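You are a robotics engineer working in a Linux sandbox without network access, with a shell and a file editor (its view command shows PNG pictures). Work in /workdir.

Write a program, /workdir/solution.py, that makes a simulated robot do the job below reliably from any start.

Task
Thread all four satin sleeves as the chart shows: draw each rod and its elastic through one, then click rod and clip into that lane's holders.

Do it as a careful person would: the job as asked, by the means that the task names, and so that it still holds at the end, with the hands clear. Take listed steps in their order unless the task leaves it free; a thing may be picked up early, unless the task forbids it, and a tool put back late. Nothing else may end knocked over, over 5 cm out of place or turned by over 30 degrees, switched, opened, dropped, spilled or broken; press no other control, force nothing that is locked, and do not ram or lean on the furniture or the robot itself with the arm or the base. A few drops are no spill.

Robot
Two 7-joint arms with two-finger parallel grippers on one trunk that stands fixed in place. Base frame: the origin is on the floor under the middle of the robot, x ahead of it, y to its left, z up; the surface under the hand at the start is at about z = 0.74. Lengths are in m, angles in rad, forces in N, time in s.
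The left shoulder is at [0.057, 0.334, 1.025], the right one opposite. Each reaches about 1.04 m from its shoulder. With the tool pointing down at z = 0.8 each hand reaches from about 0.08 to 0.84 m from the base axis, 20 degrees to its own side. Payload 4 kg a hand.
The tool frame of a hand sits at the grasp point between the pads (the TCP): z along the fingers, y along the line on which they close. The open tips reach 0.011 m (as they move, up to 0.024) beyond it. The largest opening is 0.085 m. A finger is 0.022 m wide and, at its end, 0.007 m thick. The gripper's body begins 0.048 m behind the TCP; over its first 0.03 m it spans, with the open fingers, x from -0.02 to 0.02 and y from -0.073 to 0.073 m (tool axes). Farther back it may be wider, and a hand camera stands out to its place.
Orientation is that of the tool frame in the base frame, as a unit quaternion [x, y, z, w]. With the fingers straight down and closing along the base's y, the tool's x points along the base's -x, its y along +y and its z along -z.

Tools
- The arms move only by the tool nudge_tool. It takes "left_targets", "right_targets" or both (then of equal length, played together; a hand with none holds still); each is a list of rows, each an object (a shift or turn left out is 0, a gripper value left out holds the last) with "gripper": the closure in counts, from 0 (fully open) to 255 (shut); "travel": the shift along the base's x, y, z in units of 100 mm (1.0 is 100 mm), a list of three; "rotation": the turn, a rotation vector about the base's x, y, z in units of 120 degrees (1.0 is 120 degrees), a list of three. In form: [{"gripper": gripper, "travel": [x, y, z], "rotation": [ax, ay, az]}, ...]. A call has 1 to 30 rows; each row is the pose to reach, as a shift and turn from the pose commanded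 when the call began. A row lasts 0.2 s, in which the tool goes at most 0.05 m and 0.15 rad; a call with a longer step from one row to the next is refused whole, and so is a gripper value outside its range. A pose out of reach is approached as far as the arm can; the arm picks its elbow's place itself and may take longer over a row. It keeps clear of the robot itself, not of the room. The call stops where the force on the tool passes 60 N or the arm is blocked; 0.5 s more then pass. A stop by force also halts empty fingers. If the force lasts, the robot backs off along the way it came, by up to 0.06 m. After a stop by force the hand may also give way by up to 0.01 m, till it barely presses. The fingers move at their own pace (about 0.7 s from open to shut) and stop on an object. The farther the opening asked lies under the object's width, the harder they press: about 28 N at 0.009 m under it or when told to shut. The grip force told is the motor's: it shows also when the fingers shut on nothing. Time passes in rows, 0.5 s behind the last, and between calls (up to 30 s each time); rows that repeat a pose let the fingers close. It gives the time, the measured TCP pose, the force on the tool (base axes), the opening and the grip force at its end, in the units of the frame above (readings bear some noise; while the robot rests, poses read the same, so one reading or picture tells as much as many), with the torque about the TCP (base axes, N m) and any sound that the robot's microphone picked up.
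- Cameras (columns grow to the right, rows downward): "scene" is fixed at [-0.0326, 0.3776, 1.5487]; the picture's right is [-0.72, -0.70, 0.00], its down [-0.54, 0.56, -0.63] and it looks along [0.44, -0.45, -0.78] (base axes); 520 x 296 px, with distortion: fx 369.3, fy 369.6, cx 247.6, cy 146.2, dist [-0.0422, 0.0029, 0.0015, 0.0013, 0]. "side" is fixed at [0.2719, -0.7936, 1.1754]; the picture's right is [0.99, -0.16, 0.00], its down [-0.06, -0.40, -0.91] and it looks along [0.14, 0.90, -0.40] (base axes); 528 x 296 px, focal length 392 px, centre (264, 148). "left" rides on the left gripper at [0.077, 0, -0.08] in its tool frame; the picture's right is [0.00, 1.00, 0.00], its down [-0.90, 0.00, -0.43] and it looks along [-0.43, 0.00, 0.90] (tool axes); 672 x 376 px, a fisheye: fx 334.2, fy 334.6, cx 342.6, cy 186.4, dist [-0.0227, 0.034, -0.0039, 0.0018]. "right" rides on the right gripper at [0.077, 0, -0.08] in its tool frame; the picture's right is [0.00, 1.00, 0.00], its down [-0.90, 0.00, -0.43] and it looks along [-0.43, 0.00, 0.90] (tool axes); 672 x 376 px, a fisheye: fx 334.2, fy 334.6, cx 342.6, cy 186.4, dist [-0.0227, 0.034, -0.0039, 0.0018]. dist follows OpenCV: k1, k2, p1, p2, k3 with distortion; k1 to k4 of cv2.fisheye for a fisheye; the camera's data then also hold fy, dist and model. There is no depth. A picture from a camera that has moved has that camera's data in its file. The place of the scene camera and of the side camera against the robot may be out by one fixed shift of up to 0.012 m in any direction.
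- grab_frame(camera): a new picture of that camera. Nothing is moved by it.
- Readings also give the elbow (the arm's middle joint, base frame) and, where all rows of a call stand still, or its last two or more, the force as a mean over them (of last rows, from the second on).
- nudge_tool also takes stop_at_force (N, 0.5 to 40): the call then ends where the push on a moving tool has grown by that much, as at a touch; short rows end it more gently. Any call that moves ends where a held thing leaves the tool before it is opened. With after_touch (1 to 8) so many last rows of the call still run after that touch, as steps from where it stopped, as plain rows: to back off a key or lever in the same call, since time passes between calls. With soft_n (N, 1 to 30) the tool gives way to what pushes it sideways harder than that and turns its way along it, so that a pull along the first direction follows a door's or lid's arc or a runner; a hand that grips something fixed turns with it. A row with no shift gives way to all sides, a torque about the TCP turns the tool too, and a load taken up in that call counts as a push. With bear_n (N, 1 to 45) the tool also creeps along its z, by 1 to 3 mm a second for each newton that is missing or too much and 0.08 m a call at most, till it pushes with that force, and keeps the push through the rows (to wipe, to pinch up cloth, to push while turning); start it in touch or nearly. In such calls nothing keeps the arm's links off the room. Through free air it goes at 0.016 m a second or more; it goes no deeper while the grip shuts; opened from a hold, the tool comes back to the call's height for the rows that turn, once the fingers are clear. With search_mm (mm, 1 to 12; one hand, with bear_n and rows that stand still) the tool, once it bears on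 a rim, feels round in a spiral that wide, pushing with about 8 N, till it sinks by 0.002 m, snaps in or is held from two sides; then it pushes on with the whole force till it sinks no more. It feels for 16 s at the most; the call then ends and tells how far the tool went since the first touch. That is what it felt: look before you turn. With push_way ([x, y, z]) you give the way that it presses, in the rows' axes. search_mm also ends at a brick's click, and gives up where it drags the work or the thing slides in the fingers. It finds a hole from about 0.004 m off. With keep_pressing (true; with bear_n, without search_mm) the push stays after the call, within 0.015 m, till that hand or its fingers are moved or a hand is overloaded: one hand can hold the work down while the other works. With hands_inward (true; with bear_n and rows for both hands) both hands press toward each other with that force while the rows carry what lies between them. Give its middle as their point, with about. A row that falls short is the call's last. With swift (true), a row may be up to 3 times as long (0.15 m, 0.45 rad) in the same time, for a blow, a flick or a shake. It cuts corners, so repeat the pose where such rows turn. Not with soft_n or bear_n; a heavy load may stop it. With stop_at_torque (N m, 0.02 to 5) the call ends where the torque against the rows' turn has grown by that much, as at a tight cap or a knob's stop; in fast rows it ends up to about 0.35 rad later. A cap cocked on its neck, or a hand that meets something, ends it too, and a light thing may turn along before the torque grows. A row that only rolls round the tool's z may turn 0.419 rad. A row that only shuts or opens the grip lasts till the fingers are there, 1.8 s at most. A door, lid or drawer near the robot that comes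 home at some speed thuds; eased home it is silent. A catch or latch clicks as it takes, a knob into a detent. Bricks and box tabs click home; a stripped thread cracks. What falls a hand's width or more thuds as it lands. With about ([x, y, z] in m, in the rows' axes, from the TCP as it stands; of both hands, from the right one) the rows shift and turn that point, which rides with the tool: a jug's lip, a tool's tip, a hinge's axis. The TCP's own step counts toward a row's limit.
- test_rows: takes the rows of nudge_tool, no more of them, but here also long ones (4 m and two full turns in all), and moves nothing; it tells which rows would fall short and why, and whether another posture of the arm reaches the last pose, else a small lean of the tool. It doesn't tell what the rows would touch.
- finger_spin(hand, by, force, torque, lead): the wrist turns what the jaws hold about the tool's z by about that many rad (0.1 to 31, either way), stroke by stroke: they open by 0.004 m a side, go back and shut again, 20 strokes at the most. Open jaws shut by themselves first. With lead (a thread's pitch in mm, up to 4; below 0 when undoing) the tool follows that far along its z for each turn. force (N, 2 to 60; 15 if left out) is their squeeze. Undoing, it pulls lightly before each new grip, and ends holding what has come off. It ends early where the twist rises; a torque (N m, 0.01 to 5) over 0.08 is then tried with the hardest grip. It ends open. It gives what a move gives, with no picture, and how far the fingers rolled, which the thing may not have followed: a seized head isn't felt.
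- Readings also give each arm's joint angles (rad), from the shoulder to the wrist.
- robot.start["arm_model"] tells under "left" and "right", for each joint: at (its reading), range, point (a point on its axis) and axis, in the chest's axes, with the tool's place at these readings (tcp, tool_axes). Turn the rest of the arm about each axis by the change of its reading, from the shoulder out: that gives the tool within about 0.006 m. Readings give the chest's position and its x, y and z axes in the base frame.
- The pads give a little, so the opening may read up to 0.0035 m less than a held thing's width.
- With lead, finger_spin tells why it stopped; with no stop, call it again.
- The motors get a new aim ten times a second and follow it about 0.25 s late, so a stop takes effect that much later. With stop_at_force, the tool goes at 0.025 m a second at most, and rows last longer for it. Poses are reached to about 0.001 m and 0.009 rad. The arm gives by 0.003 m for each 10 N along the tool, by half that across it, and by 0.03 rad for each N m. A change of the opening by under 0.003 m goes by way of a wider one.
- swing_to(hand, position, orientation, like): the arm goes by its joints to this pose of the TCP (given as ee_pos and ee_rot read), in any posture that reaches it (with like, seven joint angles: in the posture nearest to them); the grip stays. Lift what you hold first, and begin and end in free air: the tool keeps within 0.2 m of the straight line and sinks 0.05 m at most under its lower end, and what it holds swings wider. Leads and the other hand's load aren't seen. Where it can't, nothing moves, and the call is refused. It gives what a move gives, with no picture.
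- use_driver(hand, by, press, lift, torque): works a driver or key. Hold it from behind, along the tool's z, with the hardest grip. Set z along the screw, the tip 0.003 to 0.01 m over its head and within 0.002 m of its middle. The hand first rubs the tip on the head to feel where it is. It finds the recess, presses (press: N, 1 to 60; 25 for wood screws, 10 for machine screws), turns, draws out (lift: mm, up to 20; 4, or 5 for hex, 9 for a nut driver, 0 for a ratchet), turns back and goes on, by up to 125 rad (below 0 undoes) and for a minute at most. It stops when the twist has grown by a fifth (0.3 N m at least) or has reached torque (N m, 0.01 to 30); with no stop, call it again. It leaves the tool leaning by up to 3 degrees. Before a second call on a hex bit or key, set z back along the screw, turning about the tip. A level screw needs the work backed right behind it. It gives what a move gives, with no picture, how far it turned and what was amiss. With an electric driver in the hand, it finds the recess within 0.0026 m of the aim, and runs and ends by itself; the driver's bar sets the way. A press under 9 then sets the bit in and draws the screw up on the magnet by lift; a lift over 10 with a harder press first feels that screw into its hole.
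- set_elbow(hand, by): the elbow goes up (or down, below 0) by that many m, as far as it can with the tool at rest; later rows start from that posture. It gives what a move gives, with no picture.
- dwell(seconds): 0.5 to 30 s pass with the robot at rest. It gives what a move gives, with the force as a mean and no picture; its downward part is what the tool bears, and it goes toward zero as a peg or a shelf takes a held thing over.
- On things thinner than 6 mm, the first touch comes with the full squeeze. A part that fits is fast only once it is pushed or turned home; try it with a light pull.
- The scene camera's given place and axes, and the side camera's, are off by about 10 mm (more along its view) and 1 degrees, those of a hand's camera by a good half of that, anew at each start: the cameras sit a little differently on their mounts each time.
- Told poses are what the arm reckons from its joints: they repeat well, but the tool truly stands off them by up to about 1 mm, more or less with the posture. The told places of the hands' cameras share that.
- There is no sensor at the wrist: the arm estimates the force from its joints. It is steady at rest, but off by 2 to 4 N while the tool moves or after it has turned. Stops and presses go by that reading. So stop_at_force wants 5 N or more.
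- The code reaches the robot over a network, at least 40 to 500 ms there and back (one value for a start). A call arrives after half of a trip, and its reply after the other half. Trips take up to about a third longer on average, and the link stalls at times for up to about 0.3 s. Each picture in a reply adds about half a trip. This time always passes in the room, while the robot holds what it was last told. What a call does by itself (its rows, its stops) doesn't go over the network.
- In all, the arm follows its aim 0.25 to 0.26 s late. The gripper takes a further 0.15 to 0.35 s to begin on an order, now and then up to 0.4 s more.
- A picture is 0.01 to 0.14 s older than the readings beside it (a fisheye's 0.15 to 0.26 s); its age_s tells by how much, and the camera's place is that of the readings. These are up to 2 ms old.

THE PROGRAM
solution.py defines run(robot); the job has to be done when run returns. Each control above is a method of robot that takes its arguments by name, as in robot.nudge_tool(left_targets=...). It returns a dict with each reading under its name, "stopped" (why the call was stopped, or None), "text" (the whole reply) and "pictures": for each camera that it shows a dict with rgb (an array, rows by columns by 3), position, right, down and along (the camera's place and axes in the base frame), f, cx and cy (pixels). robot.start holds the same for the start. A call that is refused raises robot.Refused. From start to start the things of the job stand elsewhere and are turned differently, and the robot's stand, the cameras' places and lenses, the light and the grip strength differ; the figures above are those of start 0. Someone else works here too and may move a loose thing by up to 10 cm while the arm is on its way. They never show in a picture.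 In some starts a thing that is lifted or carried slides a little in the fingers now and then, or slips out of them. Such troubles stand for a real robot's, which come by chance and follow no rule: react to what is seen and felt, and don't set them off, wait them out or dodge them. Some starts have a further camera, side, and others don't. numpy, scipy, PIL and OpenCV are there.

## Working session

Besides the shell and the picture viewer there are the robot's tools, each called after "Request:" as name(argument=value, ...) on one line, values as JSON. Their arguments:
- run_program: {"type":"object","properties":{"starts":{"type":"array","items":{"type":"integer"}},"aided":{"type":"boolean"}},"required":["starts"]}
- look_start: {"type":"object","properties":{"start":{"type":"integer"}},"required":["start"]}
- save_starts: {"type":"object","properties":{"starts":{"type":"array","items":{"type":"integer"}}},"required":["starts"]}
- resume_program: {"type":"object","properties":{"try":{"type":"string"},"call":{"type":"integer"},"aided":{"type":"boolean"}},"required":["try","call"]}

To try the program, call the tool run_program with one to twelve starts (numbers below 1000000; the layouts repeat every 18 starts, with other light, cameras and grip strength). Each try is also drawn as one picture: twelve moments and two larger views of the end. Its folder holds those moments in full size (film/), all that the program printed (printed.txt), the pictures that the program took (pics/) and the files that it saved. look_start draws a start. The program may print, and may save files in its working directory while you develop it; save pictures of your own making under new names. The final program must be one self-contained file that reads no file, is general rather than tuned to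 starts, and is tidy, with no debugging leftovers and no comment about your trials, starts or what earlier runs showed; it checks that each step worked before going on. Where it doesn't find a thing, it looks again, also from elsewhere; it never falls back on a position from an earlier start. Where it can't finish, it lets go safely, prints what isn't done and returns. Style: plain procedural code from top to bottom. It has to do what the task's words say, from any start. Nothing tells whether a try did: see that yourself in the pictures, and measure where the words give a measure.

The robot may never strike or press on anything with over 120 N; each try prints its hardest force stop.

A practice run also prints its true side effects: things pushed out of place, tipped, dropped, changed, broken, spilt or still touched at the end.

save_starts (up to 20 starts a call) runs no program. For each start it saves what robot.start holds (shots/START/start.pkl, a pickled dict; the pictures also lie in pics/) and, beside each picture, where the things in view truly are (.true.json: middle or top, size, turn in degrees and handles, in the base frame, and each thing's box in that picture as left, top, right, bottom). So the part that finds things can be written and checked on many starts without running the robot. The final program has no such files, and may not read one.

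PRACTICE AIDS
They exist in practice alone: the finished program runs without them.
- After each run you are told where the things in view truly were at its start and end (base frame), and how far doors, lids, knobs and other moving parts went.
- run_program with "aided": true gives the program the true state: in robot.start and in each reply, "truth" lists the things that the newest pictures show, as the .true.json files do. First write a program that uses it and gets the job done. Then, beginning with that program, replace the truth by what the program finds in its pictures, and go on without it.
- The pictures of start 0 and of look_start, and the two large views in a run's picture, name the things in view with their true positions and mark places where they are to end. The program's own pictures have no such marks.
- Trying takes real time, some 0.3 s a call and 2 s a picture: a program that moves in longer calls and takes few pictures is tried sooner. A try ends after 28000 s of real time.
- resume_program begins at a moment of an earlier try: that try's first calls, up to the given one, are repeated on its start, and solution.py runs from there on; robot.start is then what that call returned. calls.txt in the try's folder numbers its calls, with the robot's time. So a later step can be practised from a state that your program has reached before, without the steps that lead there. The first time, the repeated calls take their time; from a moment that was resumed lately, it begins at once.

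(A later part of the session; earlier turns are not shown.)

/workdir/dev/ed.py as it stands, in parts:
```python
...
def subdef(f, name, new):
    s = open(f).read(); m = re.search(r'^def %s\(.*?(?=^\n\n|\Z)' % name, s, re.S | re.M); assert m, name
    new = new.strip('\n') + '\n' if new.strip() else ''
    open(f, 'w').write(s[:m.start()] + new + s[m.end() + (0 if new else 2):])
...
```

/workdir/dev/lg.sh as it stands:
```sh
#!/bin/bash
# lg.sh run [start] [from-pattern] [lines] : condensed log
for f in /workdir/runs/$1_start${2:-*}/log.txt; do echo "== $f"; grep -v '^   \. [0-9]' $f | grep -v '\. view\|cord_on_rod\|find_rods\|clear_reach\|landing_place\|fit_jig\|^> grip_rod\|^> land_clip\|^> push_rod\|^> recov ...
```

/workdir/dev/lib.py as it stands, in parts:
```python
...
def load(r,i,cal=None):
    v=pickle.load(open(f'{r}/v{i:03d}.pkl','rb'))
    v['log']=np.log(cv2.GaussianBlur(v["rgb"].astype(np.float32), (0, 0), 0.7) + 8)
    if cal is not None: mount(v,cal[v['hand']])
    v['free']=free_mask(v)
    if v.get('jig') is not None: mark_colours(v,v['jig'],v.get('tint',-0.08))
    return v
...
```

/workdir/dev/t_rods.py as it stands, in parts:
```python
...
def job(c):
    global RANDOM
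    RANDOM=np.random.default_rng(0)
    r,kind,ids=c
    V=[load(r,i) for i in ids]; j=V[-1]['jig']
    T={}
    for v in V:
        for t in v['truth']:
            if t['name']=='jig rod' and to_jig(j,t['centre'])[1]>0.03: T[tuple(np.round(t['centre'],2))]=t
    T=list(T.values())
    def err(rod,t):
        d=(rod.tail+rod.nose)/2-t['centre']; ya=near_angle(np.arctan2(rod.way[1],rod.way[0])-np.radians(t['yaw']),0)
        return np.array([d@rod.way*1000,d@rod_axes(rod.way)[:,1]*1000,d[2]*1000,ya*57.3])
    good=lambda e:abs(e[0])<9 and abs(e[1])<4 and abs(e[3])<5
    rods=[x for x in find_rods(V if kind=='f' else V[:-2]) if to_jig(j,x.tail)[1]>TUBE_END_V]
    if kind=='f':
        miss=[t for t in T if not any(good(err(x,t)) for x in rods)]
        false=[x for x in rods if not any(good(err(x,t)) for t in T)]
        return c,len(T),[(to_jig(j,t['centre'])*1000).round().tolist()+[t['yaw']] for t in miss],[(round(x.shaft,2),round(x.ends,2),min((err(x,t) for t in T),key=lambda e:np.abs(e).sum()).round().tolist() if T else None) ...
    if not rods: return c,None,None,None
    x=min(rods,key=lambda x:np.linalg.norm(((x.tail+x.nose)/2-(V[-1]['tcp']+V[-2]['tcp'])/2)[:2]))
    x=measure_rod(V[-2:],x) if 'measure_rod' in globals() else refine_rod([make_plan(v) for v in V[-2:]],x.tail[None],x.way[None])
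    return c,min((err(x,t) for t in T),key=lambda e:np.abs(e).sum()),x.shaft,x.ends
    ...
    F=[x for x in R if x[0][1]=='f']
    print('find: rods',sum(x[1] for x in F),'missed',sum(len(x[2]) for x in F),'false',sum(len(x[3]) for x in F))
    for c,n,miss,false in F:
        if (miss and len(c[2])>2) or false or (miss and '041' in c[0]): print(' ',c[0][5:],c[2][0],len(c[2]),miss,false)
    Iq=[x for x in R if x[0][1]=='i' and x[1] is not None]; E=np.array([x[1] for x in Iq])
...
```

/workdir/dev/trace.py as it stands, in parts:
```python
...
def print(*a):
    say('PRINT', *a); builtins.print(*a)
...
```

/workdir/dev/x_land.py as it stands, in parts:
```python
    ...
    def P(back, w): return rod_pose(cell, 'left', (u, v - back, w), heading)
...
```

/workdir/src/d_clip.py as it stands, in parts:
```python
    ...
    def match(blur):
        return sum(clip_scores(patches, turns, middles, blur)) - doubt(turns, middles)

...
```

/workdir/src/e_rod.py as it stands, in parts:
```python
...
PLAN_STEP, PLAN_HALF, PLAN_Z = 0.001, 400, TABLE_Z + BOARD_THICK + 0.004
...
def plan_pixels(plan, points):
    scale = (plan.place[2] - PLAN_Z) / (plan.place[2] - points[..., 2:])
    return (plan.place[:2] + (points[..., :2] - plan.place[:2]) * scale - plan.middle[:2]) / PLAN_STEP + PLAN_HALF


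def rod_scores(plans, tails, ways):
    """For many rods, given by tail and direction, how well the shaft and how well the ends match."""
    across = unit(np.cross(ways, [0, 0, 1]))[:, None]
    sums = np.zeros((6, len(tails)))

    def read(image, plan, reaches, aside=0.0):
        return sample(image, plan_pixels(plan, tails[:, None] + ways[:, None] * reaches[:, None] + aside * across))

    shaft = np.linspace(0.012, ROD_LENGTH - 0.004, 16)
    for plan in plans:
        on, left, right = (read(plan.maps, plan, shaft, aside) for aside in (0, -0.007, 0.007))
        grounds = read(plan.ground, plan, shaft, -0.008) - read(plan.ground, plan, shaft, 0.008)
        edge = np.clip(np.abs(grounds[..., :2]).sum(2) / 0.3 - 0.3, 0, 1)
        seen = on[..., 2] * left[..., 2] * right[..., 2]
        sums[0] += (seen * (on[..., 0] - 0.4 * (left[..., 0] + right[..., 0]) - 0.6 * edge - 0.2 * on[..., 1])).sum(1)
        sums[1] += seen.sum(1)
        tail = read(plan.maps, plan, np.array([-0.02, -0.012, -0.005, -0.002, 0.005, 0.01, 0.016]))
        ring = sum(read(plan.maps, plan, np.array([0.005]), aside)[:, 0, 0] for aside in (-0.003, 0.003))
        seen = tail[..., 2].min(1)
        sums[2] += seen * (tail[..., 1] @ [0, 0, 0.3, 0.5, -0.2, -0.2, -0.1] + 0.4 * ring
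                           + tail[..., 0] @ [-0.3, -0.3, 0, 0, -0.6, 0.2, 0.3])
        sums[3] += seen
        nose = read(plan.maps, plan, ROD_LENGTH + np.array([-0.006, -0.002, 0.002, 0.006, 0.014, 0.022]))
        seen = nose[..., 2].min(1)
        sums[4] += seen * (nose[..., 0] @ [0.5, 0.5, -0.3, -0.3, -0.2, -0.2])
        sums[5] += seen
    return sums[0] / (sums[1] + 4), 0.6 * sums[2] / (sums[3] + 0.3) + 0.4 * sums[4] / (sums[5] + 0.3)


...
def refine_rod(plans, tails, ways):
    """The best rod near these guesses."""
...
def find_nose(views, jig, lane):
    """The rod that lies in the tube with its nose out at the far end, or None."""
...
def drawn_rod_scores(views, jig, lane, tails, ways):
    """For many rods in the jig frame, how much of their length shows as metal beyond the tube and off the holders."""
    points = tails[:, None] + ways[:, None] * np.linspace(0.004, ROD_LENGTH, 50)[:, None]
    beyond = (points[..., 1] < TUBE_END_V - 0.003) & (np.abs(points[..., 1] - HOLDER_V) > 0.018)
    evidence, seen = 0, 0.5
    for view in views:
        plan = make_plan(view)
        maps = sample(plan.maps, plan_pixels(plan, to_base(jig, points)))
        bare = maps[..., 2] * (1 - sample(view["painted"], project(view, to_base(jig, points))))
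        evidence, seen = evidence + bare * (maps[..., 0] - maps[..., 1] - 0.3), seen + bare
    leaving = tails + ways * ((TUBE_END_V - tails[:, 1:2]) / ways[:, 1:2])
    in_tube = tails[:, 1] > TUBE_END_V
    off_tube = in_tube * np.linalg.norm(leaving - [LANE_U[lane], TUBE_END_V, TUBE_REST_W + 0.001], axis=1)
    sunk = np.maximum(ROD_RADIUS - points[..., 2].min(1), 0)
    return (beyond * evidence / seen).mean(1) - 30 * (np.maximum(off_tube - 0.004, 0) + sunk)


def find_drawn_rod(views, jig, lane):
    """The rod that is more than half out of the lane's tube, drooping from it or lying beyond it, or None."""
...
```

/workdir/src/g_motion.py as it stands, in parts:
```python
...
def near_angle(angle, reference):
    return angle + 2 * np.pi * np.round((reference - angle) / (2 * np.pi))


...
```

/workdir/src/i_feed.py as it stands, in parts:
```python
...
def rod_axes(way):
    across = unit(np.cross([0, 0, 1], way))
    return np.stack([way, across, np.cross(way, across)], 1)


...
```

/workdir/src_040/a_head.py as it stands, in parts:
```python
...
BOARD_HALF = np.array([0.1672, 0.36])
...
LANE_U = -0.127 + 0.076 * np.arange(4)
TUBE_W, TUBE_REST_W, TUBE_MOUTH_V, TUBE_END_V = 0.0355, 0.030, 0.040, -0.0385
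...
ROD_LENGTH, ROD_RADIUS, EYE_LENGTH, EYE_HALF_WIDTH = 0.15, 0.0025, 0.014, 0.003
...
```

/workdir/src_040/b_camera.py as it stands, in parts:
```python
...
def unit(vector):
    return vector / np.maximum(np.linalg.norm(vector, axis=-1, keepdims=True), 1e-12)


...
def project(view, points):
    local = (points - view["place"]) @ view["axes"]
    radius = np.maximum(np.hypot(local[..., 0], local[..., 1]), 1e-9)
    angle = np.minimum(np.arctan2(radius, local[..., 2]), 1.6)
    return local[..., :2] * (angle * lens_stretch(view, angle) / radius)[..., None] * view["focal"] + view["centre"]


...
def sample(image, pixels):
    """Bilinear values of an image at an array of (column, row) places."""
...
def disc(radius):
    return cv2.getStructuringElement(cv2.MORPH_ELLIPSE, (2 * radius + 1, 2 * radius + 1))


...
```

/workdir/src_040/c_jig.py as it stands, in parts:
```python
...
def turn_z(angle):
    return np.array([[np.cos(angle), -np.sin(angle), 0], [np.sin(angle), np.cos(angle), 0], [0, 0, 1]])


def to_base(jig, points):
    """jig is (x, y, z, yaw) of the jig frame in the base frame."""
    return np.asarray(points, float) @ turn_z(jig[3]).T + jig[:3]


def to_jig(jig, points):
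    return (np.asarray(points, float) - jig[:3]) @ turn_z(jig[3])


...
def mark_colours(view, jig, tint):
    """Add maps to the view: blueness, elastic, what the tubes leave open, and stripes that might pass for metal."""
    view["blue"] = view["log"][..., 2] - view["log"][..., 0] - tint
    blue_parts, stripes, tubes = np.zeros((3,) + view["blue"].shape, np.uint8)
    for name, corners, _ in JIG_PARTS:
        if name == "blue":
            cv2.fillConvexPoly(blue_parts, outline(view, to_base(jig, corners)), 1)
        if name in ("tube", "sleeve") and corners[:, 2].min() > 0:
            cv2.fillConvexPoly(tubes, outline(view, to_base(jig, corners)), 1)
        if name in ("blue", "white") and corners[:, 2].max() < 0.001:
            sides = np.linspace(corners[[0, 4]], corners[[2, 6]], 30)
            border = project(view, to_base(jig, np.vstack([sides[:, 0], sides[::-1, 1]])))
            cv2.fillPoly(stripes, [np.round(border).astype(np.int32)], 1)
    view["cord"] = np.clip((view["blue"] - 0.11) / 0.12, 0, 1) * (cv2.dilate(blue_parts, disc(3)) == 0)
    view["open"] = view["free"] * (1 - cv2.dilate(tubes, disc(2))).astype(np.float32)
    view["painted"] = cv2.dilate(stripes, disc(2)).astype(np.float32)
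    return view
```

View /workdir/v/m.png

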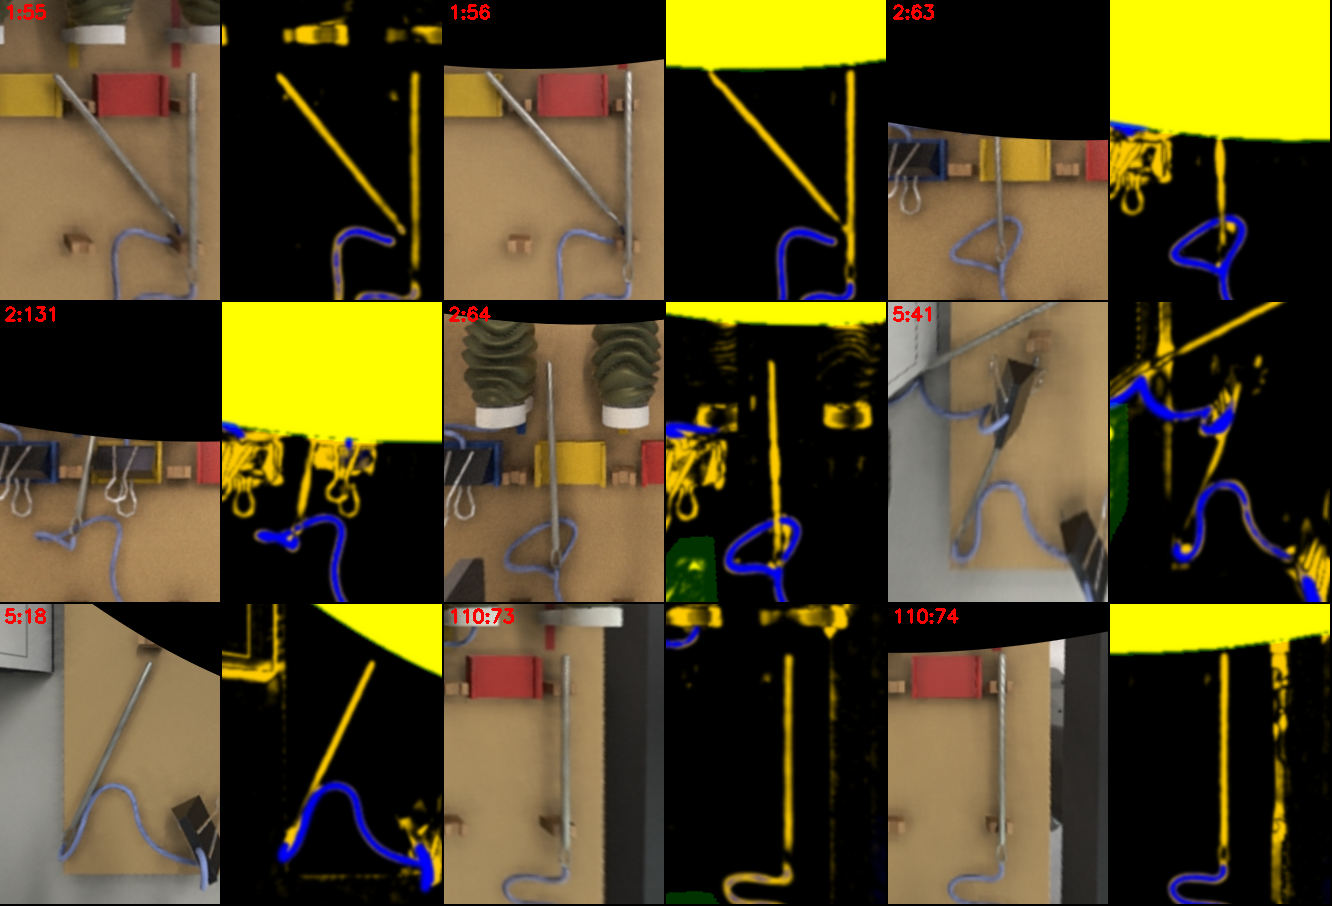

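```bash
cd /workdir; cat > dev/t_far.py <<'E'
import os; os.environ['OMP_NUM_THREADS']='1'; os.environ['OPENBLAS_NUM_THREADS']='1'
exec(open('/workdir/dev/lib.py').read())
cv2.setNumThreads(1)
import multiprocessing as mp
def cases(r):
    ids=[]; out=[]; on=False; n=0
    for l in open(r+'/log.txt'):
        if l.startswith('> take_nose'): ids=[]; on=True; lane=int(l.split()[2])
        m=re.match(r'   \. view (\d+) right',l)
        if m and on: ids.append(int(m.group(1)))
        if on and ('= find_nose' in l or '= find_drawn' in l):
            on=False
            n+=len(ids)>2
            if n<4: out.append((r,lane,tuple(ids)))
    return out
def job(c):
    global RANDOM
    RANDOM=np.random.default_rng(0)
    r,lane,ids=c
    V=[load(r,i) for i in ids]; j=V[-1]['jig']
    T=[t for v in V for t in v['truth'] if t['name']=='jig rod']
    if not T: return c,None,None,None
    t=min(T,key=lambda t:abs(to_jig(j,t['centre'])[0]-LANE_U[lane])+0.5*max(0,to_jig(j,t['centre'])[1]-0.03))
    def err(rod):
        if rod is None: return None
        d=(rod.tail+rod.nose)/2-t['centre']; ya=near_angle(np.arctan2(rod.way[1],rod.way[0])-np.radians(t['yaw']),0)
        return np.array([d@rod.way*1000,d@rod_axes(rod.way)[:,1]*1000,d[2]*1000,ya*57.3]).round(1)
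    return c,(to_jig(j,t['centre'])*1000-[LANE_U[lane]*1000,0,0]).round(),err(find_nose(V,j,lane)),err(find_drawn_rod(V,j,lane)) if len(ids)>2 else None
if __name__=='__main__':
    C=[c for p in sys.argv[1:] for r in sorted(glob.glob('runs/'+p+'*')) for c in cases(r)]
    with mp.Pool(2) as P: R=[x for x in P.map(job,C,1) if x[1] is not None]
    N=[x for x in R if len(x[0][2])==2]; E=np.array([x[2] for x in N if x[2] is not None])
    print('nose',len(N),len(E),'mean',E.mean(0).round(1),'p90',np.percentile(abs(E),90,0).round(1))
    for c,t,a,b in R:
        if len(c[2])>2 or a is None or abs(a[0])>2.5 or abs(a[1])>3: print(' ',c[0][5:],c[1],c[2][0],len(c[2]),'true',t,'nose',a,'drawn',b)
E
time python dev/t_far.py 034 035 037 038 039 041 | cut -c1-170
```

```text
nose 164 124 mean [-1.1 -0.5 -0.  -1.3] p90 [1.9 3.2 0.3 3.4]
  034_start0 3 22 2 true [ 1. 30. 30.] nose None drawn None
  034_start0 3 24 2 true [ 0. 30. 30.] nose None drawn None
  034_start13 3 19 2 true [-1. 67. 22.] nose None drawn None
  034_start13 3 21 2 true [-1. 67. 22.] nose None drawn None
  034_start13 3 34 2 true [  1. 107.  16.] nose None drawn None
  034_start13 3 49 2 true [ 3. 19. 32.] nose [-1.1 -5.5 -1.9  3.4] drawn None
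  034_start13 3 52 2 true [ 3. 19. 32.] nose [-0.7 -6.9 -2.   4.5] drawn None
  034_start13 3 55 2 true [ 3. 19. 32.] nose [-0.5 -6.8 -2.   4.4] drawn None
  034_start13 3 58 2 true [ 3. 19. 32.] nose [-0.5 -6.7 -2.   4.4] drawn None
  034_start13 3 61 2 true [ 3. 19. 32.] nose [-0.6 -6.6 -2.   4.4] drawn None
  034_start13 3 64 2 true [ 3. 19. 32.] nose [-0.4 -6.9 -2.   4.4] drawn None
  034_start13 3 67 2 true [ 3. 19. 32.] nose [-0.6 -6.7 -2.   4.4] drawn None
  034_start14 3 21 2 true [ 6. 70. 22.] nose None drawn None
  034_start14 3 23 2 true [ 6. 70. 22.] nose None drawn None
  034_start14 3 46 2 true [ 0.  8. 30.] nose [-1.1 -3.2 -0.1  3.2] drawn None
  034_start7 3 25 2 true [-0.  6. 30.] nose [-3.2  3.1  0.2 -4.2] drawn None
  035_start0 2 44 2 true [ -7. -46.   3.] nose None drawn None
  035_start0 2 47 2 true [ -6. -46.   3.] nose None drawn None
  035_start0 2 50 2 true [ -6. -46.   3.] nose None drawn None
  035_start0 2 53 2 true [ -6. -46.   4.] nose None drawn None
  035_start0 2 56 2 true [ -6. -46.   4.] nose None drawn None
  035_start0 2 59 2 true [ -6. -46.   5.] nose None drawn None
  035_start0 2 62 2 true [ -6. -46.   5.] nose None drawn None
  035_start0 2 65 2 true [ -6. -45.   5.] nose None drawn None
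  035_start0 2 68 2 true [ -6. -46.   6.] nose None drawn None
  035_start0 2 71 2 true [ -6. -46.   6.] nose None drawn None
  035_start0 2 74 2 true [ -6. -46.   6.] nose None drawn None
  035_start13 3 21 2 true [ 6. 72. 21.] nose None drawn None
  035_start13 3 27 2 true [ 0. 56. 26.] nose None drawn None
  035_start13 3 33 2 true [ 0. 16. 30.] nose [-1.  -3.7  0.1  3.4] drawn None
  035_start14 3 21 2 true [-1. 72. 21.] nose None drawn None
  035_start14 3 27 2 true [-0. 61. 24.] nose None drawn None
  035_start14 3 33 2 true [-0. 59. 24.] nose None drawn None
  035_start14 3 39 2 true [-0. 49. 28.] nose None drawn None
  035_start14 3 45 2 true [ 1. 15. 30.] nose [-1.9 -4.4 -0.1  2.2] drawn None
  035_start14 2 76 2 true [ 1. 20. 30.] nose None drawn None
  035_start14 2 82 2 true [  2. -24.  31.] nose [ -15.8   -2.6   -1.  -179.1] drawn None
  035_start14 2 91 3 true [ -11. -106.   13.] nose [-107.2   14.7   17.   173.3] drawn [ 11.1  -0.4   4.  179.4]
  035_start14 2 94 3 true [ -11. -106.   13.] nose [-107.2   14.7   17.   173.3] drawn [ 13.6  -0.3   2.9 178.8]
  035_start14 2 97 3 true [ -11. -106.   13.] nose [-107.7   14.7   17.   173.3] drawn [ 1.400e+01 -1.000e-01  4.100e+00  1.792e+02]
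  035_start7 2 42 2 true [-15. -55.   8.] nose None drawn None
  035_start7 2 45 2 true [-15. -46.   3.] nose None drawn None
  035_start7 2 48 2 true [-15. -46.   4.] nose None drawn None
  035_start7 2 51 2 true [-14. -46.   4.] nose None drawn None
  035_start7 2 54 2 true [-14. -46.   5.] nose None drawn None
  035_start7 2 57 2 true [-14. -46.   6.] nose None drawn None
  035_start7 2 60 2 true [-14. -46.   7.] nose None drawn None
  035_start7 2 63 2 true [-14. -45.   7.] nose None drawn None
  035_start7 2 66 2 true [-14. -45.   8.] nose None drawn None
  035_start7 2 69 2 true [-13. -45.   8.] nose None drawn None
  035_start7 2 72 2 true [-14. -45.   8.] nose None drawn None
  037_start0 3 24 4 true [ -0. -93.  25.] nose [-93.2  -3.1   5.1  -3.5] drawn [-6.  -2.8 -6.2 -2.5]
  037_start13 3 29 2 true [ 0. 71. 21.] nose None drawn None
  037_start13 2 57 2 true [-0. 13. 30.] nose [-1.8  3.2  0.1 -3.4] drawn None
  037_start14 3 21 2 true [-1. 71. 21.] nose None drawn None
  037_start7 3 22 4 true [ -0. -92.  25.] nose [-88.   -3.    5.2  -3.3] drawn [-12.    0.7   0.8  -0.3]
  038_start0 3 28 4 true [  0. -94.  25.] nose [-94.6  -3.4   5.1  -3.4] drawn [-9.4 -3.4 -5.8 -2.2]
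  038_start0 2 56 2 true [-1.  3. 30.] nose [-2.4  3.1  0.1 -3.5] drawn None
  038_start0 2 59 4 true [ -17. -171.    2.] nose [-174.9   17.2   28.1    8. ] drawn [-1.5  0.2  1.3  0.1]
  038_start0 1 80 4 true [  22. -171.    2.] nose [-174.3  -22.1   28.1   -3. ] drawn [-2.1 -0.5  1.7  0. ]
  038_start14 3 23 2 true [-1. 70. 21.] nose None drawn None
  038_start3 3 19 2 true [-3. 70. 22.] nose None drawn None
  038_start7 3 19 2 true [-0.  7. 30.] nose [-1.6  3.2  0.2 -3.3] drawn None
  038_start7 3 22 4 true [ -1. -93.  25.] nose [-89.5  -2.    5.3  -3.3] drawn [-7.5  1.4  1.2 -0.5]
  038_start7 2 115 4 true [ -16. -169.    2.] nose [-169.5   18.6   28.3    2.3] drawn [-3.1 -0.1  1.7 -0.1]
  038_start7 1 220 2 true [ 0.  6. 31.] nose [-1.3 -3.1 -1.   3.6] drawn None
  038_start7 1 224 4 true [  16. -171.    2.] nose [-172.8  -13.2   28.1    0.3] drawn [-2.3  0.8  2.1  0.1]
  039_start115 2 40 2 true [ 1.  8. 30.] nose [ 0.2 -3.9  0.   3.1] drawn None
  039_start115 2 43 4 true [ -1. -41.  30.] nose [-32.2   0.7   0.   -0.5] drawn [ 0.1  0.3  1.4 -0.3]
  041_start0 2 45 2 true [-1.  4. 30.] nose [-1.7  3.3  0.  -3.4] drawn None
  041_start0 2 51 4 true [  -1. -109.   24.] nose [-112.2    4.1    6.     1.3] drawn [-20.3  -0.1   2.9  -0.9]
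  041_start0 2 56 4 true [  -0. -117.   17.] nose [-1.197e+02  1.000e-01  1.300e+01  1.000e+00] drawn [11.8  3.3 -6.7  2.3]
  041_start0 2 61 4 true [  -1. -114.   17.] nose [-117.4    1.1   13.1   -1. ] drawn [ 1.5  1.3 -0.3 -2.3]
  041_start3 3 44 4 true [  0. -78.  20.] nose [-67.7  -1.8  10.2  -2.4] drawn [-37.9  -0.6  10.   -0.2]
  041_start3 3 49 4 true [   0. -121.   18.] nose [-115.3    4.6   12.2    3.3] drawn [-5.5 -0.9 -1.3 -1.6]
  041_start3 3 54 4 true [   0. -119.   17.] nose [-109.2   -5.1   13.3   -3.5] drawn [-3.5 -0.8  0.2 -1.7]
  041_start4 2 42 2 true [-1.  6. 30.] nose [-3.6  2.3 -0.  -2. ] drawn None
  041_start4 2 45 4 true [ -1. -31.  31.] nose [-31.8   0.8  -1.    4.4] drawn None
  041_start4 2 53 4 true [  -0. -207.   16.] nose [-207.9    0.    14.1    0.4] drawn None
  041_start4 2 58 4 true [  -0. -206.   16.] nose [-205.3    0.    14.1    0.4] drawn None
real	0m42.438s
user	1m17.774s
sys	0m4.425s
```

```bash
cd /workdir; cat > /tmp/e2.py <<'E'
import sys
sys.path.insert(0,'/workdir/dev'); from ed import *
sub(C,'''    view["painted"] = cv2.dilate(stripes, disc(2)).astype(np.float32)
''','''    view["painted"] = cv2.dilate(stripes, disc(2)).astype(np.float32)
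    view["jig"] = jig
''')
subdef(E,'make_plan','''
def metal_map(bright, blue, usual_bright, usual_blue, painted):
    """How much a plan looks like thin metal: greyer than the board or its stripes, or unlike the grey table."""
    warm = np.clip(-usual_blue / 0.15 - 0.7, 0, 1)
    metal = warm * (blue - usual_blue - 0.05) / 0.3 + (1 - warm) * (np.abs(bright - usual_bright) - 0.02) / 0.16
    grey = np.minimum(np.minimum(blue + 0.42, 0.15 - blue) / 0.15, (median_map(bright, 41, 2, 70) + 0.36 - bright) / 0.12)
    grey = cv2.morphologyEx(grey.astype(np.float32), cv2.MORPH_OPEN, np.ones((3, 3), np.uint8))
    return np.clip(metal, 0, 1) * (1 - painted) + np.clip(grey, 0, 1) * painted


def median_map(values, size, least, steps):
    """The median round each cell of a map, reckoned in so many steps to the unit from the least value on."""
    return cv2.medianBlur(np.clip((values - least) * steps, 0, 255).astype(np.uint8), size) / steps + least


def make_plan(view):
    """The view laid flat on the board's plane, with maps of thin metal, elastic and dark bodies."""
    if "plan" not in view:
        along = view["axes"][:, 2]
        middle = view["place"] + along * (PLAN_Z - view["place"][2]) / min(along[2], -0.5)
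        steps = np.arange(-PLAN_HALF, PLAN_HALF + 1) * PLAN_STEP
        points = np.stack(np.meshgrid(middle[0] + steps, middle[1] + steps, [PLAN_Z]), -1)[:, :, 0]
        pixels = project(view, points)
        sharp = sum(np.linalg.norm(np.gradient(pixels, axis=axis), axis=2) for axis in (0, 1))
        free = (sample(view["free"], pixels) > 0.99) & (sharp > 0.9)
        log, blue, cord, painted = (sample(view[name], pixels) for name in ("log", "blue", "cord", "painted"))
        bright = log.mean(2)
        usual_bright, usual_blue = median_map(bright, 19, 2, 70), median_map(blue, 19, -0.55, 100)
        metal = metal_map(bright, blue, usual_bright, usual_blue, painted) * (1 - cv2.dilate(cord, disc(1))) * free
        level = np.percentile(log.max(2)[free], 60)
        shade = level - cv2.morphologyEx(log.max(2), cv2.MORPH_OPEN, disc(2))
        dark = (shade > 0.6) & (blue < 0.3) & (blue > np.where(shade > 0.9, -0.5, -0.3))
        dark = cv2.morphologyEx(dark.astype(np.uint8), cv2.MORPH_OPEN, disc(4)) * (sample(view["open"], pixels) > 0.99)
        off_board = np.any(np.abs(to_jig(view["jig"], points)[..., :2]) > BOARD_HALF - 0.005, axis=2)
        view["plan"] = SimpleNamespace(
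            place=view["place"], middle=middle, points=points, dark=dark * free, cord=cord * free,
            near_cord=cv2.dilate(cv2.GaussianBlur(cord, (0, 0), 1) * free, disc(7)).astype(np.float32),
            ground=np.dstack([usual_bright, usual_blue, off_board]).astype(np.float32),
            maps=np.dstack([cv2.GaussianBlur(metal, (0, 0), 1),
                            cv2.GaussianBlur(cv2.dilate(cord, disc(1)), (0, 0), 1.5), free]).astype(np.float32))
    return view["plan"]
''')
sub(E,'''        grounds = read(plan.ground, plan, shaft, -0.008) - read(plan.ground, plan, shaft, 0.008)
        edge = np.clip(np.abs(grounds[..., :2]).sum(2) / 0.3 - 0.3, 0, 1)
        seen = on[..., 2] * left[..., 2] * right[..., 2]
        sums[0] += (seen * (on[..., 0] - 0.4 * (left[..., 0] + right[..., 0]) - 0.6 * edge - 0.2 * on[..., 1])).sum(1)
''','''        one, other = (read(plan.ground, plan, shaft, aside) for aside in (-0.008, 0.008))
        edge = np.clip(np.abs(one - other)[..., :2].sum(2) / 0.3 - 0.3, 0, 1) * np.maximum(one, other)[..., 2]
        wide = 0.2 * (left[..., 0] + right[..., 0]) + 0.4 * np.minimum(left, right)[..., 0]
        seen = on[..., 2] * left[..., 2] * right[..., 2]
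        sums[0] += (seen * (on[..., 0] + 0.1 * on[..., 1] - wide - 0.6 * edge)).sum(1)
''')
subdef(E,'find_nose','''
def seen_metal(views, points):
    """How much the points look like metal, in the mean of those views that show them; nought where none does."""
    maps = np.array([sample(make_plan(view).maps, plan_pixels(make_plan(view), points)) for view in views])
    return (maps[..., 0] * maps[..., 2]).sum(0) / np.maximum(maps[..., 2].sum(0), 1), np.minimum(maps[..., 2].sum(0), 1)


def find_nose(views, jig, lane):
    """The rod that lies in the tube with its nose out at the far end, or None."""
    lengths, sides = np.array(list(itertools.product(np.arange(0.017, 0.08, 0.0005), np.linspace(-0.06, 0.06, 7)))).T
    ways = unit(np.stack([sides, -np.ones_like(sides), 0 * sides], 1)) @ turn_z(jig[3]).T
    noses = to_base(jig, (LANE_U[lane], TUBE_END_V, TUBE_REST_W)) + ways * lengths[:, None]
    shafts = noses[:, None] - ways[:, None] * (np.linspace(0.05, 0.8, 8) * lengths[:, None])[..., None]
    tips = noses[:, None] + ways[:, None] * np.array([-0.004, -0.0015, 0.0015, 0.004])[:, None]
    metal, seen = seen_metal(views, shafts)
    scores = metal.sum(1) / np.maximum(seen.sum(1), 1) + seen_metal(views, tips)[0] @ [0.5, 0.5, -0.5, -0.5]
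    best = (scores - 0.7 * np.abs(sides)).argmax()
    if scores[best] < 0.85:
        return None
    return SimpleNamespace(nose=noses[best], way=ways[best], tail=noses[best] - ways[best] * ROD_LENGTH)
''')
sub(E,'''        bare = maps[..., 2] * (1 - sample(view["painted"], project(view, to_base(jig, points))))
        evidence, seen = evidence + bare * (maps[..., 0] - maps[..., 1] - 0.3), seen + bare
''','''        evidence, seen = evidence + maps[..., 2] * (maps[..., 0] - maps[..., 1] - 0.3), seen + maps[..., 2]
''')
E
python /tmp/e2.py; sed -i 's/if len(c\[2\])>2 or a is None or abs(a\[0\])>2.5 or abs(a\[1\])>3:/if len(c[2])>2 or (a is None and t[1]<19 and t[2]>25) or (a is not None and (abs(a[0])>2.5 or abs(a[1])>4.5)):/; s/^import multiprocessing as mp/import multiprocessing as mp; np.set_printoptions(suppress=True)/' dev/t_far.py; python dev/t_far.py 037 038 039 041 | cut -c1-170;  python dev/t_rods.py 039 041 2>&1 | sed 's/np.float64//g' | cut -c1-200
```

```text
nose 80 76 mean [-0.8  0.   0.1 -0.2] p90 [1.8 3.  0.2 3.4]
  037_start0 3 24 4 true [ -0. -93.  25.] nose None drawn [13.9  1.1 -3.6 -0.6]
  037_start7 3 22 4 true [ -0. -92.  25.] nose None drawn [ 6.5  0.3 -6.5  0.1]
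  038_start0 3 28 4 true [  0. -94.  25.] nose None drawn [-5.   0.8 -2.1 -0.4]
  038_start0 2 59 4 true [ -17. -171.    2.] nose None drawn [-1.5 -0.   1.7  0. ]
  038_start0 1 80 4 true [  22. -171.    2.] nose None drawn [-2.5 -0.5  1.7  0.1]
  038_start7 3 22 4 true [ -1. -93.  25.] nose [-88.6  -1.    5.3  -2.1] drawn [-3.6  0.8 -4.9  0.6]
  038_start7 2 115 4 true [ -16. -169.    2.] nose None drawn [-3.3  0.   2.  -0.1]
  038_start7 1 224 4 true [  16. -171.    2.] nose None drawn [-2.3  0.8  2.1  0.1]
  039_start115 2 43 4 true [ -1. -41.  30.] nose [-32.7   0.7   0.   -0.5] drawn [ 0.3  0.6  1.5 -0.6]
  041_start0 2 51 4 true [  -1. -109.   24.] nose None drawn [-20.4   0.3   3.4  -0.1]
  041_start0 2 56 4 true [  -0. -117.   17.] nose None drawn [ 2.   0.4  2.1 -0.1]
  041_start0 2 61 4 true [  -1. -114.   17.] nose None drawn [ 1.6  0.3  2.6 -0.8]
  041_start3 3 44 4 true [  0. -78.  20.] nose [-96.2   2.1  10.2   3.3] drawn [ 4.4  0.5 -1.7 -1. ]
  041_start3 3 49 4 true [   0. -121.   18.] nose None drawn [ 5.6 -0.7 -8.  -0.8]
  041_start3 3 54 4 true [   0. -119.   17.] nose None drawn [ 8.5 -0.4 -7.7 -0.7]
  041_start4 2 42 2 true [-1.  6. 30.] nose [-3.6  2.3 -0.  -2. ] drawn None
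  041_start4 2 45 4 true [ -1. -31.  31.] nose [-2.4  1.3 -1.   0.9] drawn None
  041_start4 2 53 4 true [  -0. -207.   16.] nose None drawn [-0.6  0.3  0.3  0.3]
  041_start4 2 58 4 true [  -0. -206.   16.] nose None drawn [-0.5  0.4  0.2  0.5]
find: rods 188 missed 8 false 65
  039_start110 73 2 [] [((0.37), (0.65), [-171.0, 60.0, -4.0, -93.0])]
  039_start110 73 4 [] [((0.37), (0.64), [-171.0, 60.0, -4.0, -93.0])]
  039_start110 73 8 [] [((0.37), (0.7), [-171.0, 60.0, -3.0, -93.0])]
  039_start111 28 2 [] [((0.36), (0.49), [28.0, 136.0, -24.0, -61.0])]
  039_start111 46 2 [] [((0.37), (0.46), [-39.0, 173.0, -22.0, -61.0]), ((0.36), (0.39), [-185.0, 60.0, -6.0, -93.0])]
  039_start111 62 2 [] [((0.37), (0.46), [-105.0, 209.0, -23.0, -61.0]), ((0.37), (0.39), [-262.0, 55.0, -8.0, -93.0])]
  039_start112 49 2 [] [((0.35), (0.35), [-125.0, 55.0, -15.0, -95.0])]
  039_start112 65 2 [] [((0.43), (0.5), [-187.0, 64.0, 2.0, -92.0])]
  039_start113 44 2 [] [((0.3), (0.52), [-119.0, 58.0, -7.0, -95.0])]
  039_start113 62 2 [] [((0.41), (0.55), [-155.0, 123.0, 22.0, -43.0])]
  039_start114 28 2 [] [((0.38), (0.6), [-105.0, -1.0, 5.0, 1.0])]
  039_start114 46 2 [] [((0.4), (0.57), [-107.0, -1.0, 0.0, 1.0]), ((0.32), (0.41), [-114.0, 66.0, -10.0, -91.0])]
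  039_start114 72 2 [] [((0.36), (0.68), [187.0, -71.0, -8.0, 90.0])]
  039_start115 10 2 [] [((0.32), (0.55), [176.0, -27.0, -8.0, -179.0])]
  039_start115 51 2 [] [((0.38), (0.56), [156.0, 30.0, -8.0, 160.0])]
  039_start115 67 2 [] [((0.32), (0.6), [-177.0, 39.0, -3.0, -98.0])]
  039_start115 72 2 [] [((0.36), (0.61), [-167.0, 66.0, 23.0, -92.0])]
  039_start116 28 2 [] [((0.33), (0.49), [165.0, -32.0, -11.0, -172.0])]
  039_start116 60 2 [] [((0.36), (0.68), [-171.0, 62.0, 5.0, -92.0])]
  039_start117 10 2 [] [((0.4), (0.6), [228.0, -23.0, -17.0, 161.0])]
  039_start117 26 2 [] [((0.44), (0.38), [240.0, -17.0, -28.0, 160.0])]
  039_start117 44 2 [] [((0.3), (0.35), [-113.0, 66.0, -7.0, -91.0])]
  039_start117 62 2 [] [((0.38), (0.5), [-176.0, 66.0, 12.0, -91.0]), ((0.31), (0.55), [-109.0, 207.0, -17.0, -63.0])]
  039_start118 10 2 [[-115.0, 232.0, 2.0, -177.0]] [((0.69), (0.76), [-2.0, -5.0, -6.0, -2.0])]
  039_start118 26 2 [] [((0.33), (0.62), [-49.0, -106.0, 6.0, -87.0])]
  039_start118 44 2 [] [((0.35), (0.34), [-4.0, -168.0, 7.0, 68.0])]
  039_start118 82 2 [] [((0.41), (0.47), [59.0, 166.0, 11.0, -112.0])]
  039_start119 10 2 [] [((0.33), (0.37), [-167.0, -51.0, -14.0, -34.0])]
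  039_start119 28 2 [] [((0.35), (0.39), [-164.0, -53.0, -14.0, -34.0])]
  039_start119 46 2 [] [((0.34), (0.46), [-165.0, -54.0, -15.0, -34.0])]
  039_start119 64 2 [] [((0.32), (0.51), [-181.0, 28.0, -8.0, -101.0])]
  041_start0 33 2 [] [((0.36), (0.41), [-6.0, 182.0, 1.0, -51.0])]
  041_start1 49 2 [] [((0.32), (0.46), [-113.0, 62.0, 1.0, -93.0])]
  041_start1 55 2 [[-76.0, 118.0, 12.0, -50.0]] [((0.32), (0.39), [-136.0, 53.0, 3.0, -130.0])]
  041_start1 55 4 [[-76.0, 117.0, 12.0, -50.0]] [((0.32), (0.39), [-136.0, 53.0, 3.0, -130.0])]
  041_start2 10 2 [] [((0.31), (0.5), [-93.0, 4.0, 0.0, 7.0])]
  041_start2 38 2 [] [((0.31), (0.48), [141.0, 44.0, 0.0, 146.0])]
  041_start2 56 2 [] [((0.32), (0.44), [107.0, 121.0, -26.0, -29.0]), ((0.33), (0.29), [21.0, 191.0, -16.0, -41.0])]
  041_start2 62 2 [] [((0.35), (0.26), [8.0, 115.0, -24.0, -43.0])]
  041_start2 66 2 [] [((0.32), (0.49), [86.0, 47.0, -19.0, -27.0])]
  041_start2 130 2 [] [((0.34), (0.55), [-49.0, -15.0, -2.0, -86.0])]
  041_start2 130 4 [] [((0.34), (0.57), [-49.0, -15.0, -2.0, -86.0])]
  041_start2 130 8 [] [((0.33), (0.57), [-55.0, -15.0, -9.0, -86.0]), ((0.35), (0.51), [15.0, 8.0, -5.0, 13.0])]
  041_start2 138 2 [] [((0.38), (0.44), [-49.0, -12.0, 4.0, -84.0])]
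  041_start2 138 4 [] [((0.38), (0.48), [-49.0, -11.0, 6.0, -83.0])]
  041_start2 138 8 [] [((0.34), (0.65), [23.0, 8.0, 5.0, 15.0]), ((0.32), (0.53), [-5.0, 24.0, -8.0, -4.0]), ((0.33), (0.52), [-62.0, -20.0, -20.0, -89.0])]
  041_start3 10 2 [] [((0.31), (0.41), [-162.0, -18.0, -3.0, 15.0])]
  041_start4 125 2 [] [((0.45), (0.46), [-189.0, 65.0, 6.0, -92.0])]
  041_start5 41 4 [[131.0, 268.0, 3.0, -114.0]] [((0.4), (0.73), [44.0, 0.0, -2.0, 4.0])]
  041_start5 75 2 [[131.0, 268.0, 3.0, -114.0]] [((0.32), (0.67), [43.0, 1.0, -2.0, 4.0]), ((0.32), (0.37), [66.0, 114.0, 7.0, -29.0])]
  041_start5 75 4 [[131.0, 268.0, 3.0, -114.0]] [((0.39), (0.73), [43.0, 1.0, -2.0, 4.0]), ((0.32), (0.37), [66.0, 114.0, 7.0, -29.0])]
  041_start5 82 4 [[131.0, 269.0, 3.0, -114.0]] [((0.38), (0.74), [45.0, 0.0, -0.0, 4.0])]
  041_start5 89 2 [] [((0.3), (0.38), [65.0, 114.0, 5.0, -29.0])]
  041_start5 89 4 [[131.0, 269.0, 3.0, -114.0]] [((0.38), (0.71), [45.0, -0.0, -2.0, 4.0]), ((0.31), (0.38), [65.0, 114.0, 5.0, -29.0])]
inspect 65 p50 [1.4 1.1 0.8 0.3] p90 [3.3 1.8 1.6 0.7] shaft/ends p5 [0.66 0.54]
  041_start5 18 [-4.4 -0.1  2.1 -0.3] 0.67 0.66
  041_start5 86 [-6.8  0.6 -0.7 -1. ] 0.57 0.63
  041_start5 93 [-7.9  0.8 -0.5 -1. ] 0.57 0.65
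```

```bash
cd /workdir; python - <<'E'
import re
s=open('dev/t_rods.py').read()
s=s.replace("        return c,len(T),[","        TRUE=[(x.shaft,x.ends) for x in rods if x not in false] if not false else [(x.shaft,x.ends) for x in rods if not any(x is f for f in false)]\n        return c,TRUE,[").replace("[(x.shaft,x.ends) for x in rods if x not in false] if not false else ","")
s=s.replace("sum(x[1] for x in F)","sum(len(x[1]) for x in F),'weakest',np.round(sorted([t for x in F for t in x[1]])[:14],2).tolist(),'lowest ends',np.round(sorted([t for x in F for t in x[1]],key=lambda t:t[1])[:5],2).tolist()")
s=s.replace("if (miss and len(c[2])>2) or false or (miss and '041' in c[0]):","if miss or any(f[0]>0.42 for f in false):")
open('dev/t_rods.py','w').write(s)
E
python dev/t_rods.py 039 041 2>&1 | sed 's/np.float64//g' | cut -c1-400; python - <<'E'
exec(open('/workdir/dev/lib.py').read())
V=[load('runs/041_start1',i) for i in (55,56)]; j=V[0]['jig']; P=[make_plan(v) for v in V]
w=np.array([np.cos(np.radians(-50)),np.sin(np.radians(-50)),0]); c=to_base(j,(-0.076,0.118,0.012))
r=refine_rod(P,(c-w*0.075)[None],w[None]); print(to_jig(j,r.tail),to_jig(j,r.nose),r.shaft,r.ends)
E
```

```text
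find: rods 180 weakest [[0.39, 0.56], [0.42, 0.6], [0.44, 0.57], [0.52, 0.69], [0.53, 0.62], [0.53, 0.7], [0.55, 0.67], [0.56, 0.72], [0.56, 0.71], [0.57, 0.25], [0.58, 0.57], [0.58, 0.57], [0.58, 0.37], [0.59, 0.33]] lowest ends [[0.57, 0.25], [0.59, 0.33], [0.58, 0.37], [0.59, 0.4], [0.59, 0.41]] missed 8 false 65
  039_start112 65 2 [] [((0.43), (0.5), [-187.0, 64.0, 2.0, -92.0])]
  039_start117 26 2 [] [((0.44), (0.38), [240.0, -17.0, -28.0, 160.0])]
  039_start118 10 2 [[-115.0, 232.0, 2.0, -177.0]] [((0.69), (0.76), [-2.0, -5.0, -6.0, -2.0])]
  041_start1 55 2 [[-76.0, 118.0, 12.0, -50.0]] [((0.32), (0.39), [-136.0, 53.0, 3.0, -130.0])]
  041_start1 55 4 [[-76.0, 117.0, 12.0, -50.0]] [((0.32), (0.39), [-136.0, 53.0, 3.0, -130.0])]
  041_start4 125 2 [] [((0.45), (0.46), [-189.0, 65.0, 6.0, -92.0])]
  041_start5 41 4 [[131.0, 268.0, 3.0, -114.0]] [((0.4), (0.73), [44.0, 0.0, -2.0, 4.0])]
  041_start5 75 2 [[131.0, 268.0, 3.0, -114.0]] [((0.32), (0.67), [43.0, 1.0, -2.0, 4.0]), ((0.32), (0.37), [66.0, 114.0, 7.0, -29.0])]
  041_start5 75 4 [[131.0, 268.0, 3.0, -114.0]] [((0.39), (0.73), [43.0, 1.0, -2.0, 4.0]), ((0.32), (0.37), [66.0, 114.0, 7.0, -29.0])]
  041_start5 82 4 [[131.0, 269.0, 3.0, -114.0]] [((0.38), (0.74), [45.0, 0.0, -0.0, 4.0])]
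  041_start5 89 4 [[131.0, 269.0, 3.0, -114.0]] [((0.38), (0.71), [45.0, -0.0, -2.0, 4.0]), ((0.31), (0.38), [65.0, 114.0, 5.0, -29.0])]
inspect 65 p50 [1.4 1.1 0.8 0.3] p90 [3.3 1.8 1.6 0.7] shaft/ends p5 [0.66 0.54]
  041_start5 18 [-4.4 -0.1  2.1 -0.3] 0.67 0.66
  041_start5 86 [-6.8  0.6 -0.7 -1. ] 0.57 0.63
  041_start5 93 [-7.9  0.8 -0.5 -1. ] 0.57 0.65
[-0.12618451  0.17647464  0.01243387] [-0.03000247  0.06153518  0.01859307] 0.7521410260881697 0.3592324913584824
```

```bash
cd /workdir; W=125 dev/lg.sh 041 3 'FAULT lclip' 34; awk '/> FAULT lclip/{f=1} f' runs/041_start3/log.txt | grep 'view\|^> ' | cut -c1-30 | tr '\n' ';' | sed 's/   \. view//g; s/ left//g; s/ right/r/g' | cut -c1-400
```

```text
== /workdir/runs/041_start3/log.txt
> FAULT lclip [102.0, 204.6, 194.7]
PRINT white lane: injected slip
> take_clip 3
  = fit_clip clip [149.8, 208.2, 3.3] yaw -114 tilt 135 sc 0.70 0.47 err [0.5, 1.3, 1.7] true -115.0 135
> turn_clip 3
  = refit_clip clip [149.6, 208.9, 3.3] yaw -115 tilt 135 sc 0.68 0.51 err [0.6, 1.8, 1.6] true -115.0 135
PRINT white lane: the fingers didn't close on the clip
> take_clip 3
  = fit_clip clip [157.8, 203.4, -2.1] yaw -101 tilt 6 sc 0.79 0.34 err [-1.7, -5.5, 14.1] true -101.0 135
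  = fit_clip clip [157.6, 202.8, 2.0] yaw -100 tilt 134 sc 0.64 0.51 err [0.1, 2.1, 0.8] true -101.0 135
> turn_clip 3
  = refit_clip clip [157.7, 202.8, 2.2] yaw -101 tilt 134 sc 0.61 0.56 err [0.3, 2.1, 0.9] true -101.0 135
PRINT white lane: the fingers didn't close on the clip
> take_clip 3
  = fit_clip clip [151.1, 191.2, 2.8] yaw -78 tilt 135 sc 0.60 0.57 err [-0.1, 1.5, 1.2] true -78.0 135
  = fit_clip clip [151.1, 191.5, 3.2] yaw -78 tilt 135 sc 0.66 0.62 err [-0.1, 1.7, 1.5] true -78.0 135
> free_clip 3
  = refit_clip clip [151.7, 190.8, 2.5] yaw -78 tilt 135 sc 0.57 0.60 err [0.2, 1.0, 1.1] true -78.0 135
PRINT white lane: stopped in row 8 (left hand): the force on the tool changed by as much as was asked; the commanded pose now
> take_clip 3
  = fit_clip clip [150.9, 191.5, 2.6] yaw -78 tilt 135 sc 0.54 0.57 err [-0.2, 1.8, 0.9] true -78.0 135
  = fit_clip clip [150.8, 191.2, 3.3] yaw -78 tilt 135 sc 0.63 0.61 err [-0.3, 1.5, 1.7] true -78.0 135
> turn_clip 3
  = refit_clip clip [151.4, 191.2, 2.9] yaw -77 tilt 135 sc 0.46 0.61 err [-0.1, 1.4, 1.5] true -78.0 135
  = clear_place [0.5246, 0.1212, 0.8222]
  = clear_place [0.5246, 0.1212, 0.8222]
  = fit_clip clip [95.1, 241.8, 3.6] yaw -100 tilt 135 sc 0.74 0.55 err [0.6, 1.3, 2.1] true -101.0 135
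> turn_clip 3
  = refit_clip clip [96.4, 241.9, 2.4] yaw -101 tilt 134 sc 0.72 0.23 err [2.1, 1.3, 1.3] true -101.0 135
  = clear_place [0.5246, 0.1212, 0.8222]
  = clear_place [0.5246, 0.1212, 0.8222]
PRINT white lane: out of reach
> draw_through 3
PRINT white lane: the elastic is taut too soon
> FAULT lclip [102.0, 204.6, 1;> recover;> take_clip 3; 23; 24;> turn_clip 3; 25;> recover;> take_clip 3; 26; 27; 28; 29;> turn_clip 3; 30;> recover;> take_clip 3; 31; 32; 33; 34;> free_clip 3; 35;> recover;> take_clip 3; 36; 37; 38; 39;> turn_clip 3; 40; 41; 42;> turn_clip 3; 43;> recover;> draw_through 3;> recover;> take_nose 3; 44r; 45r; 46r; 47r;> grip_rod 0.125; 48r;> draw_through 3;> recover
```

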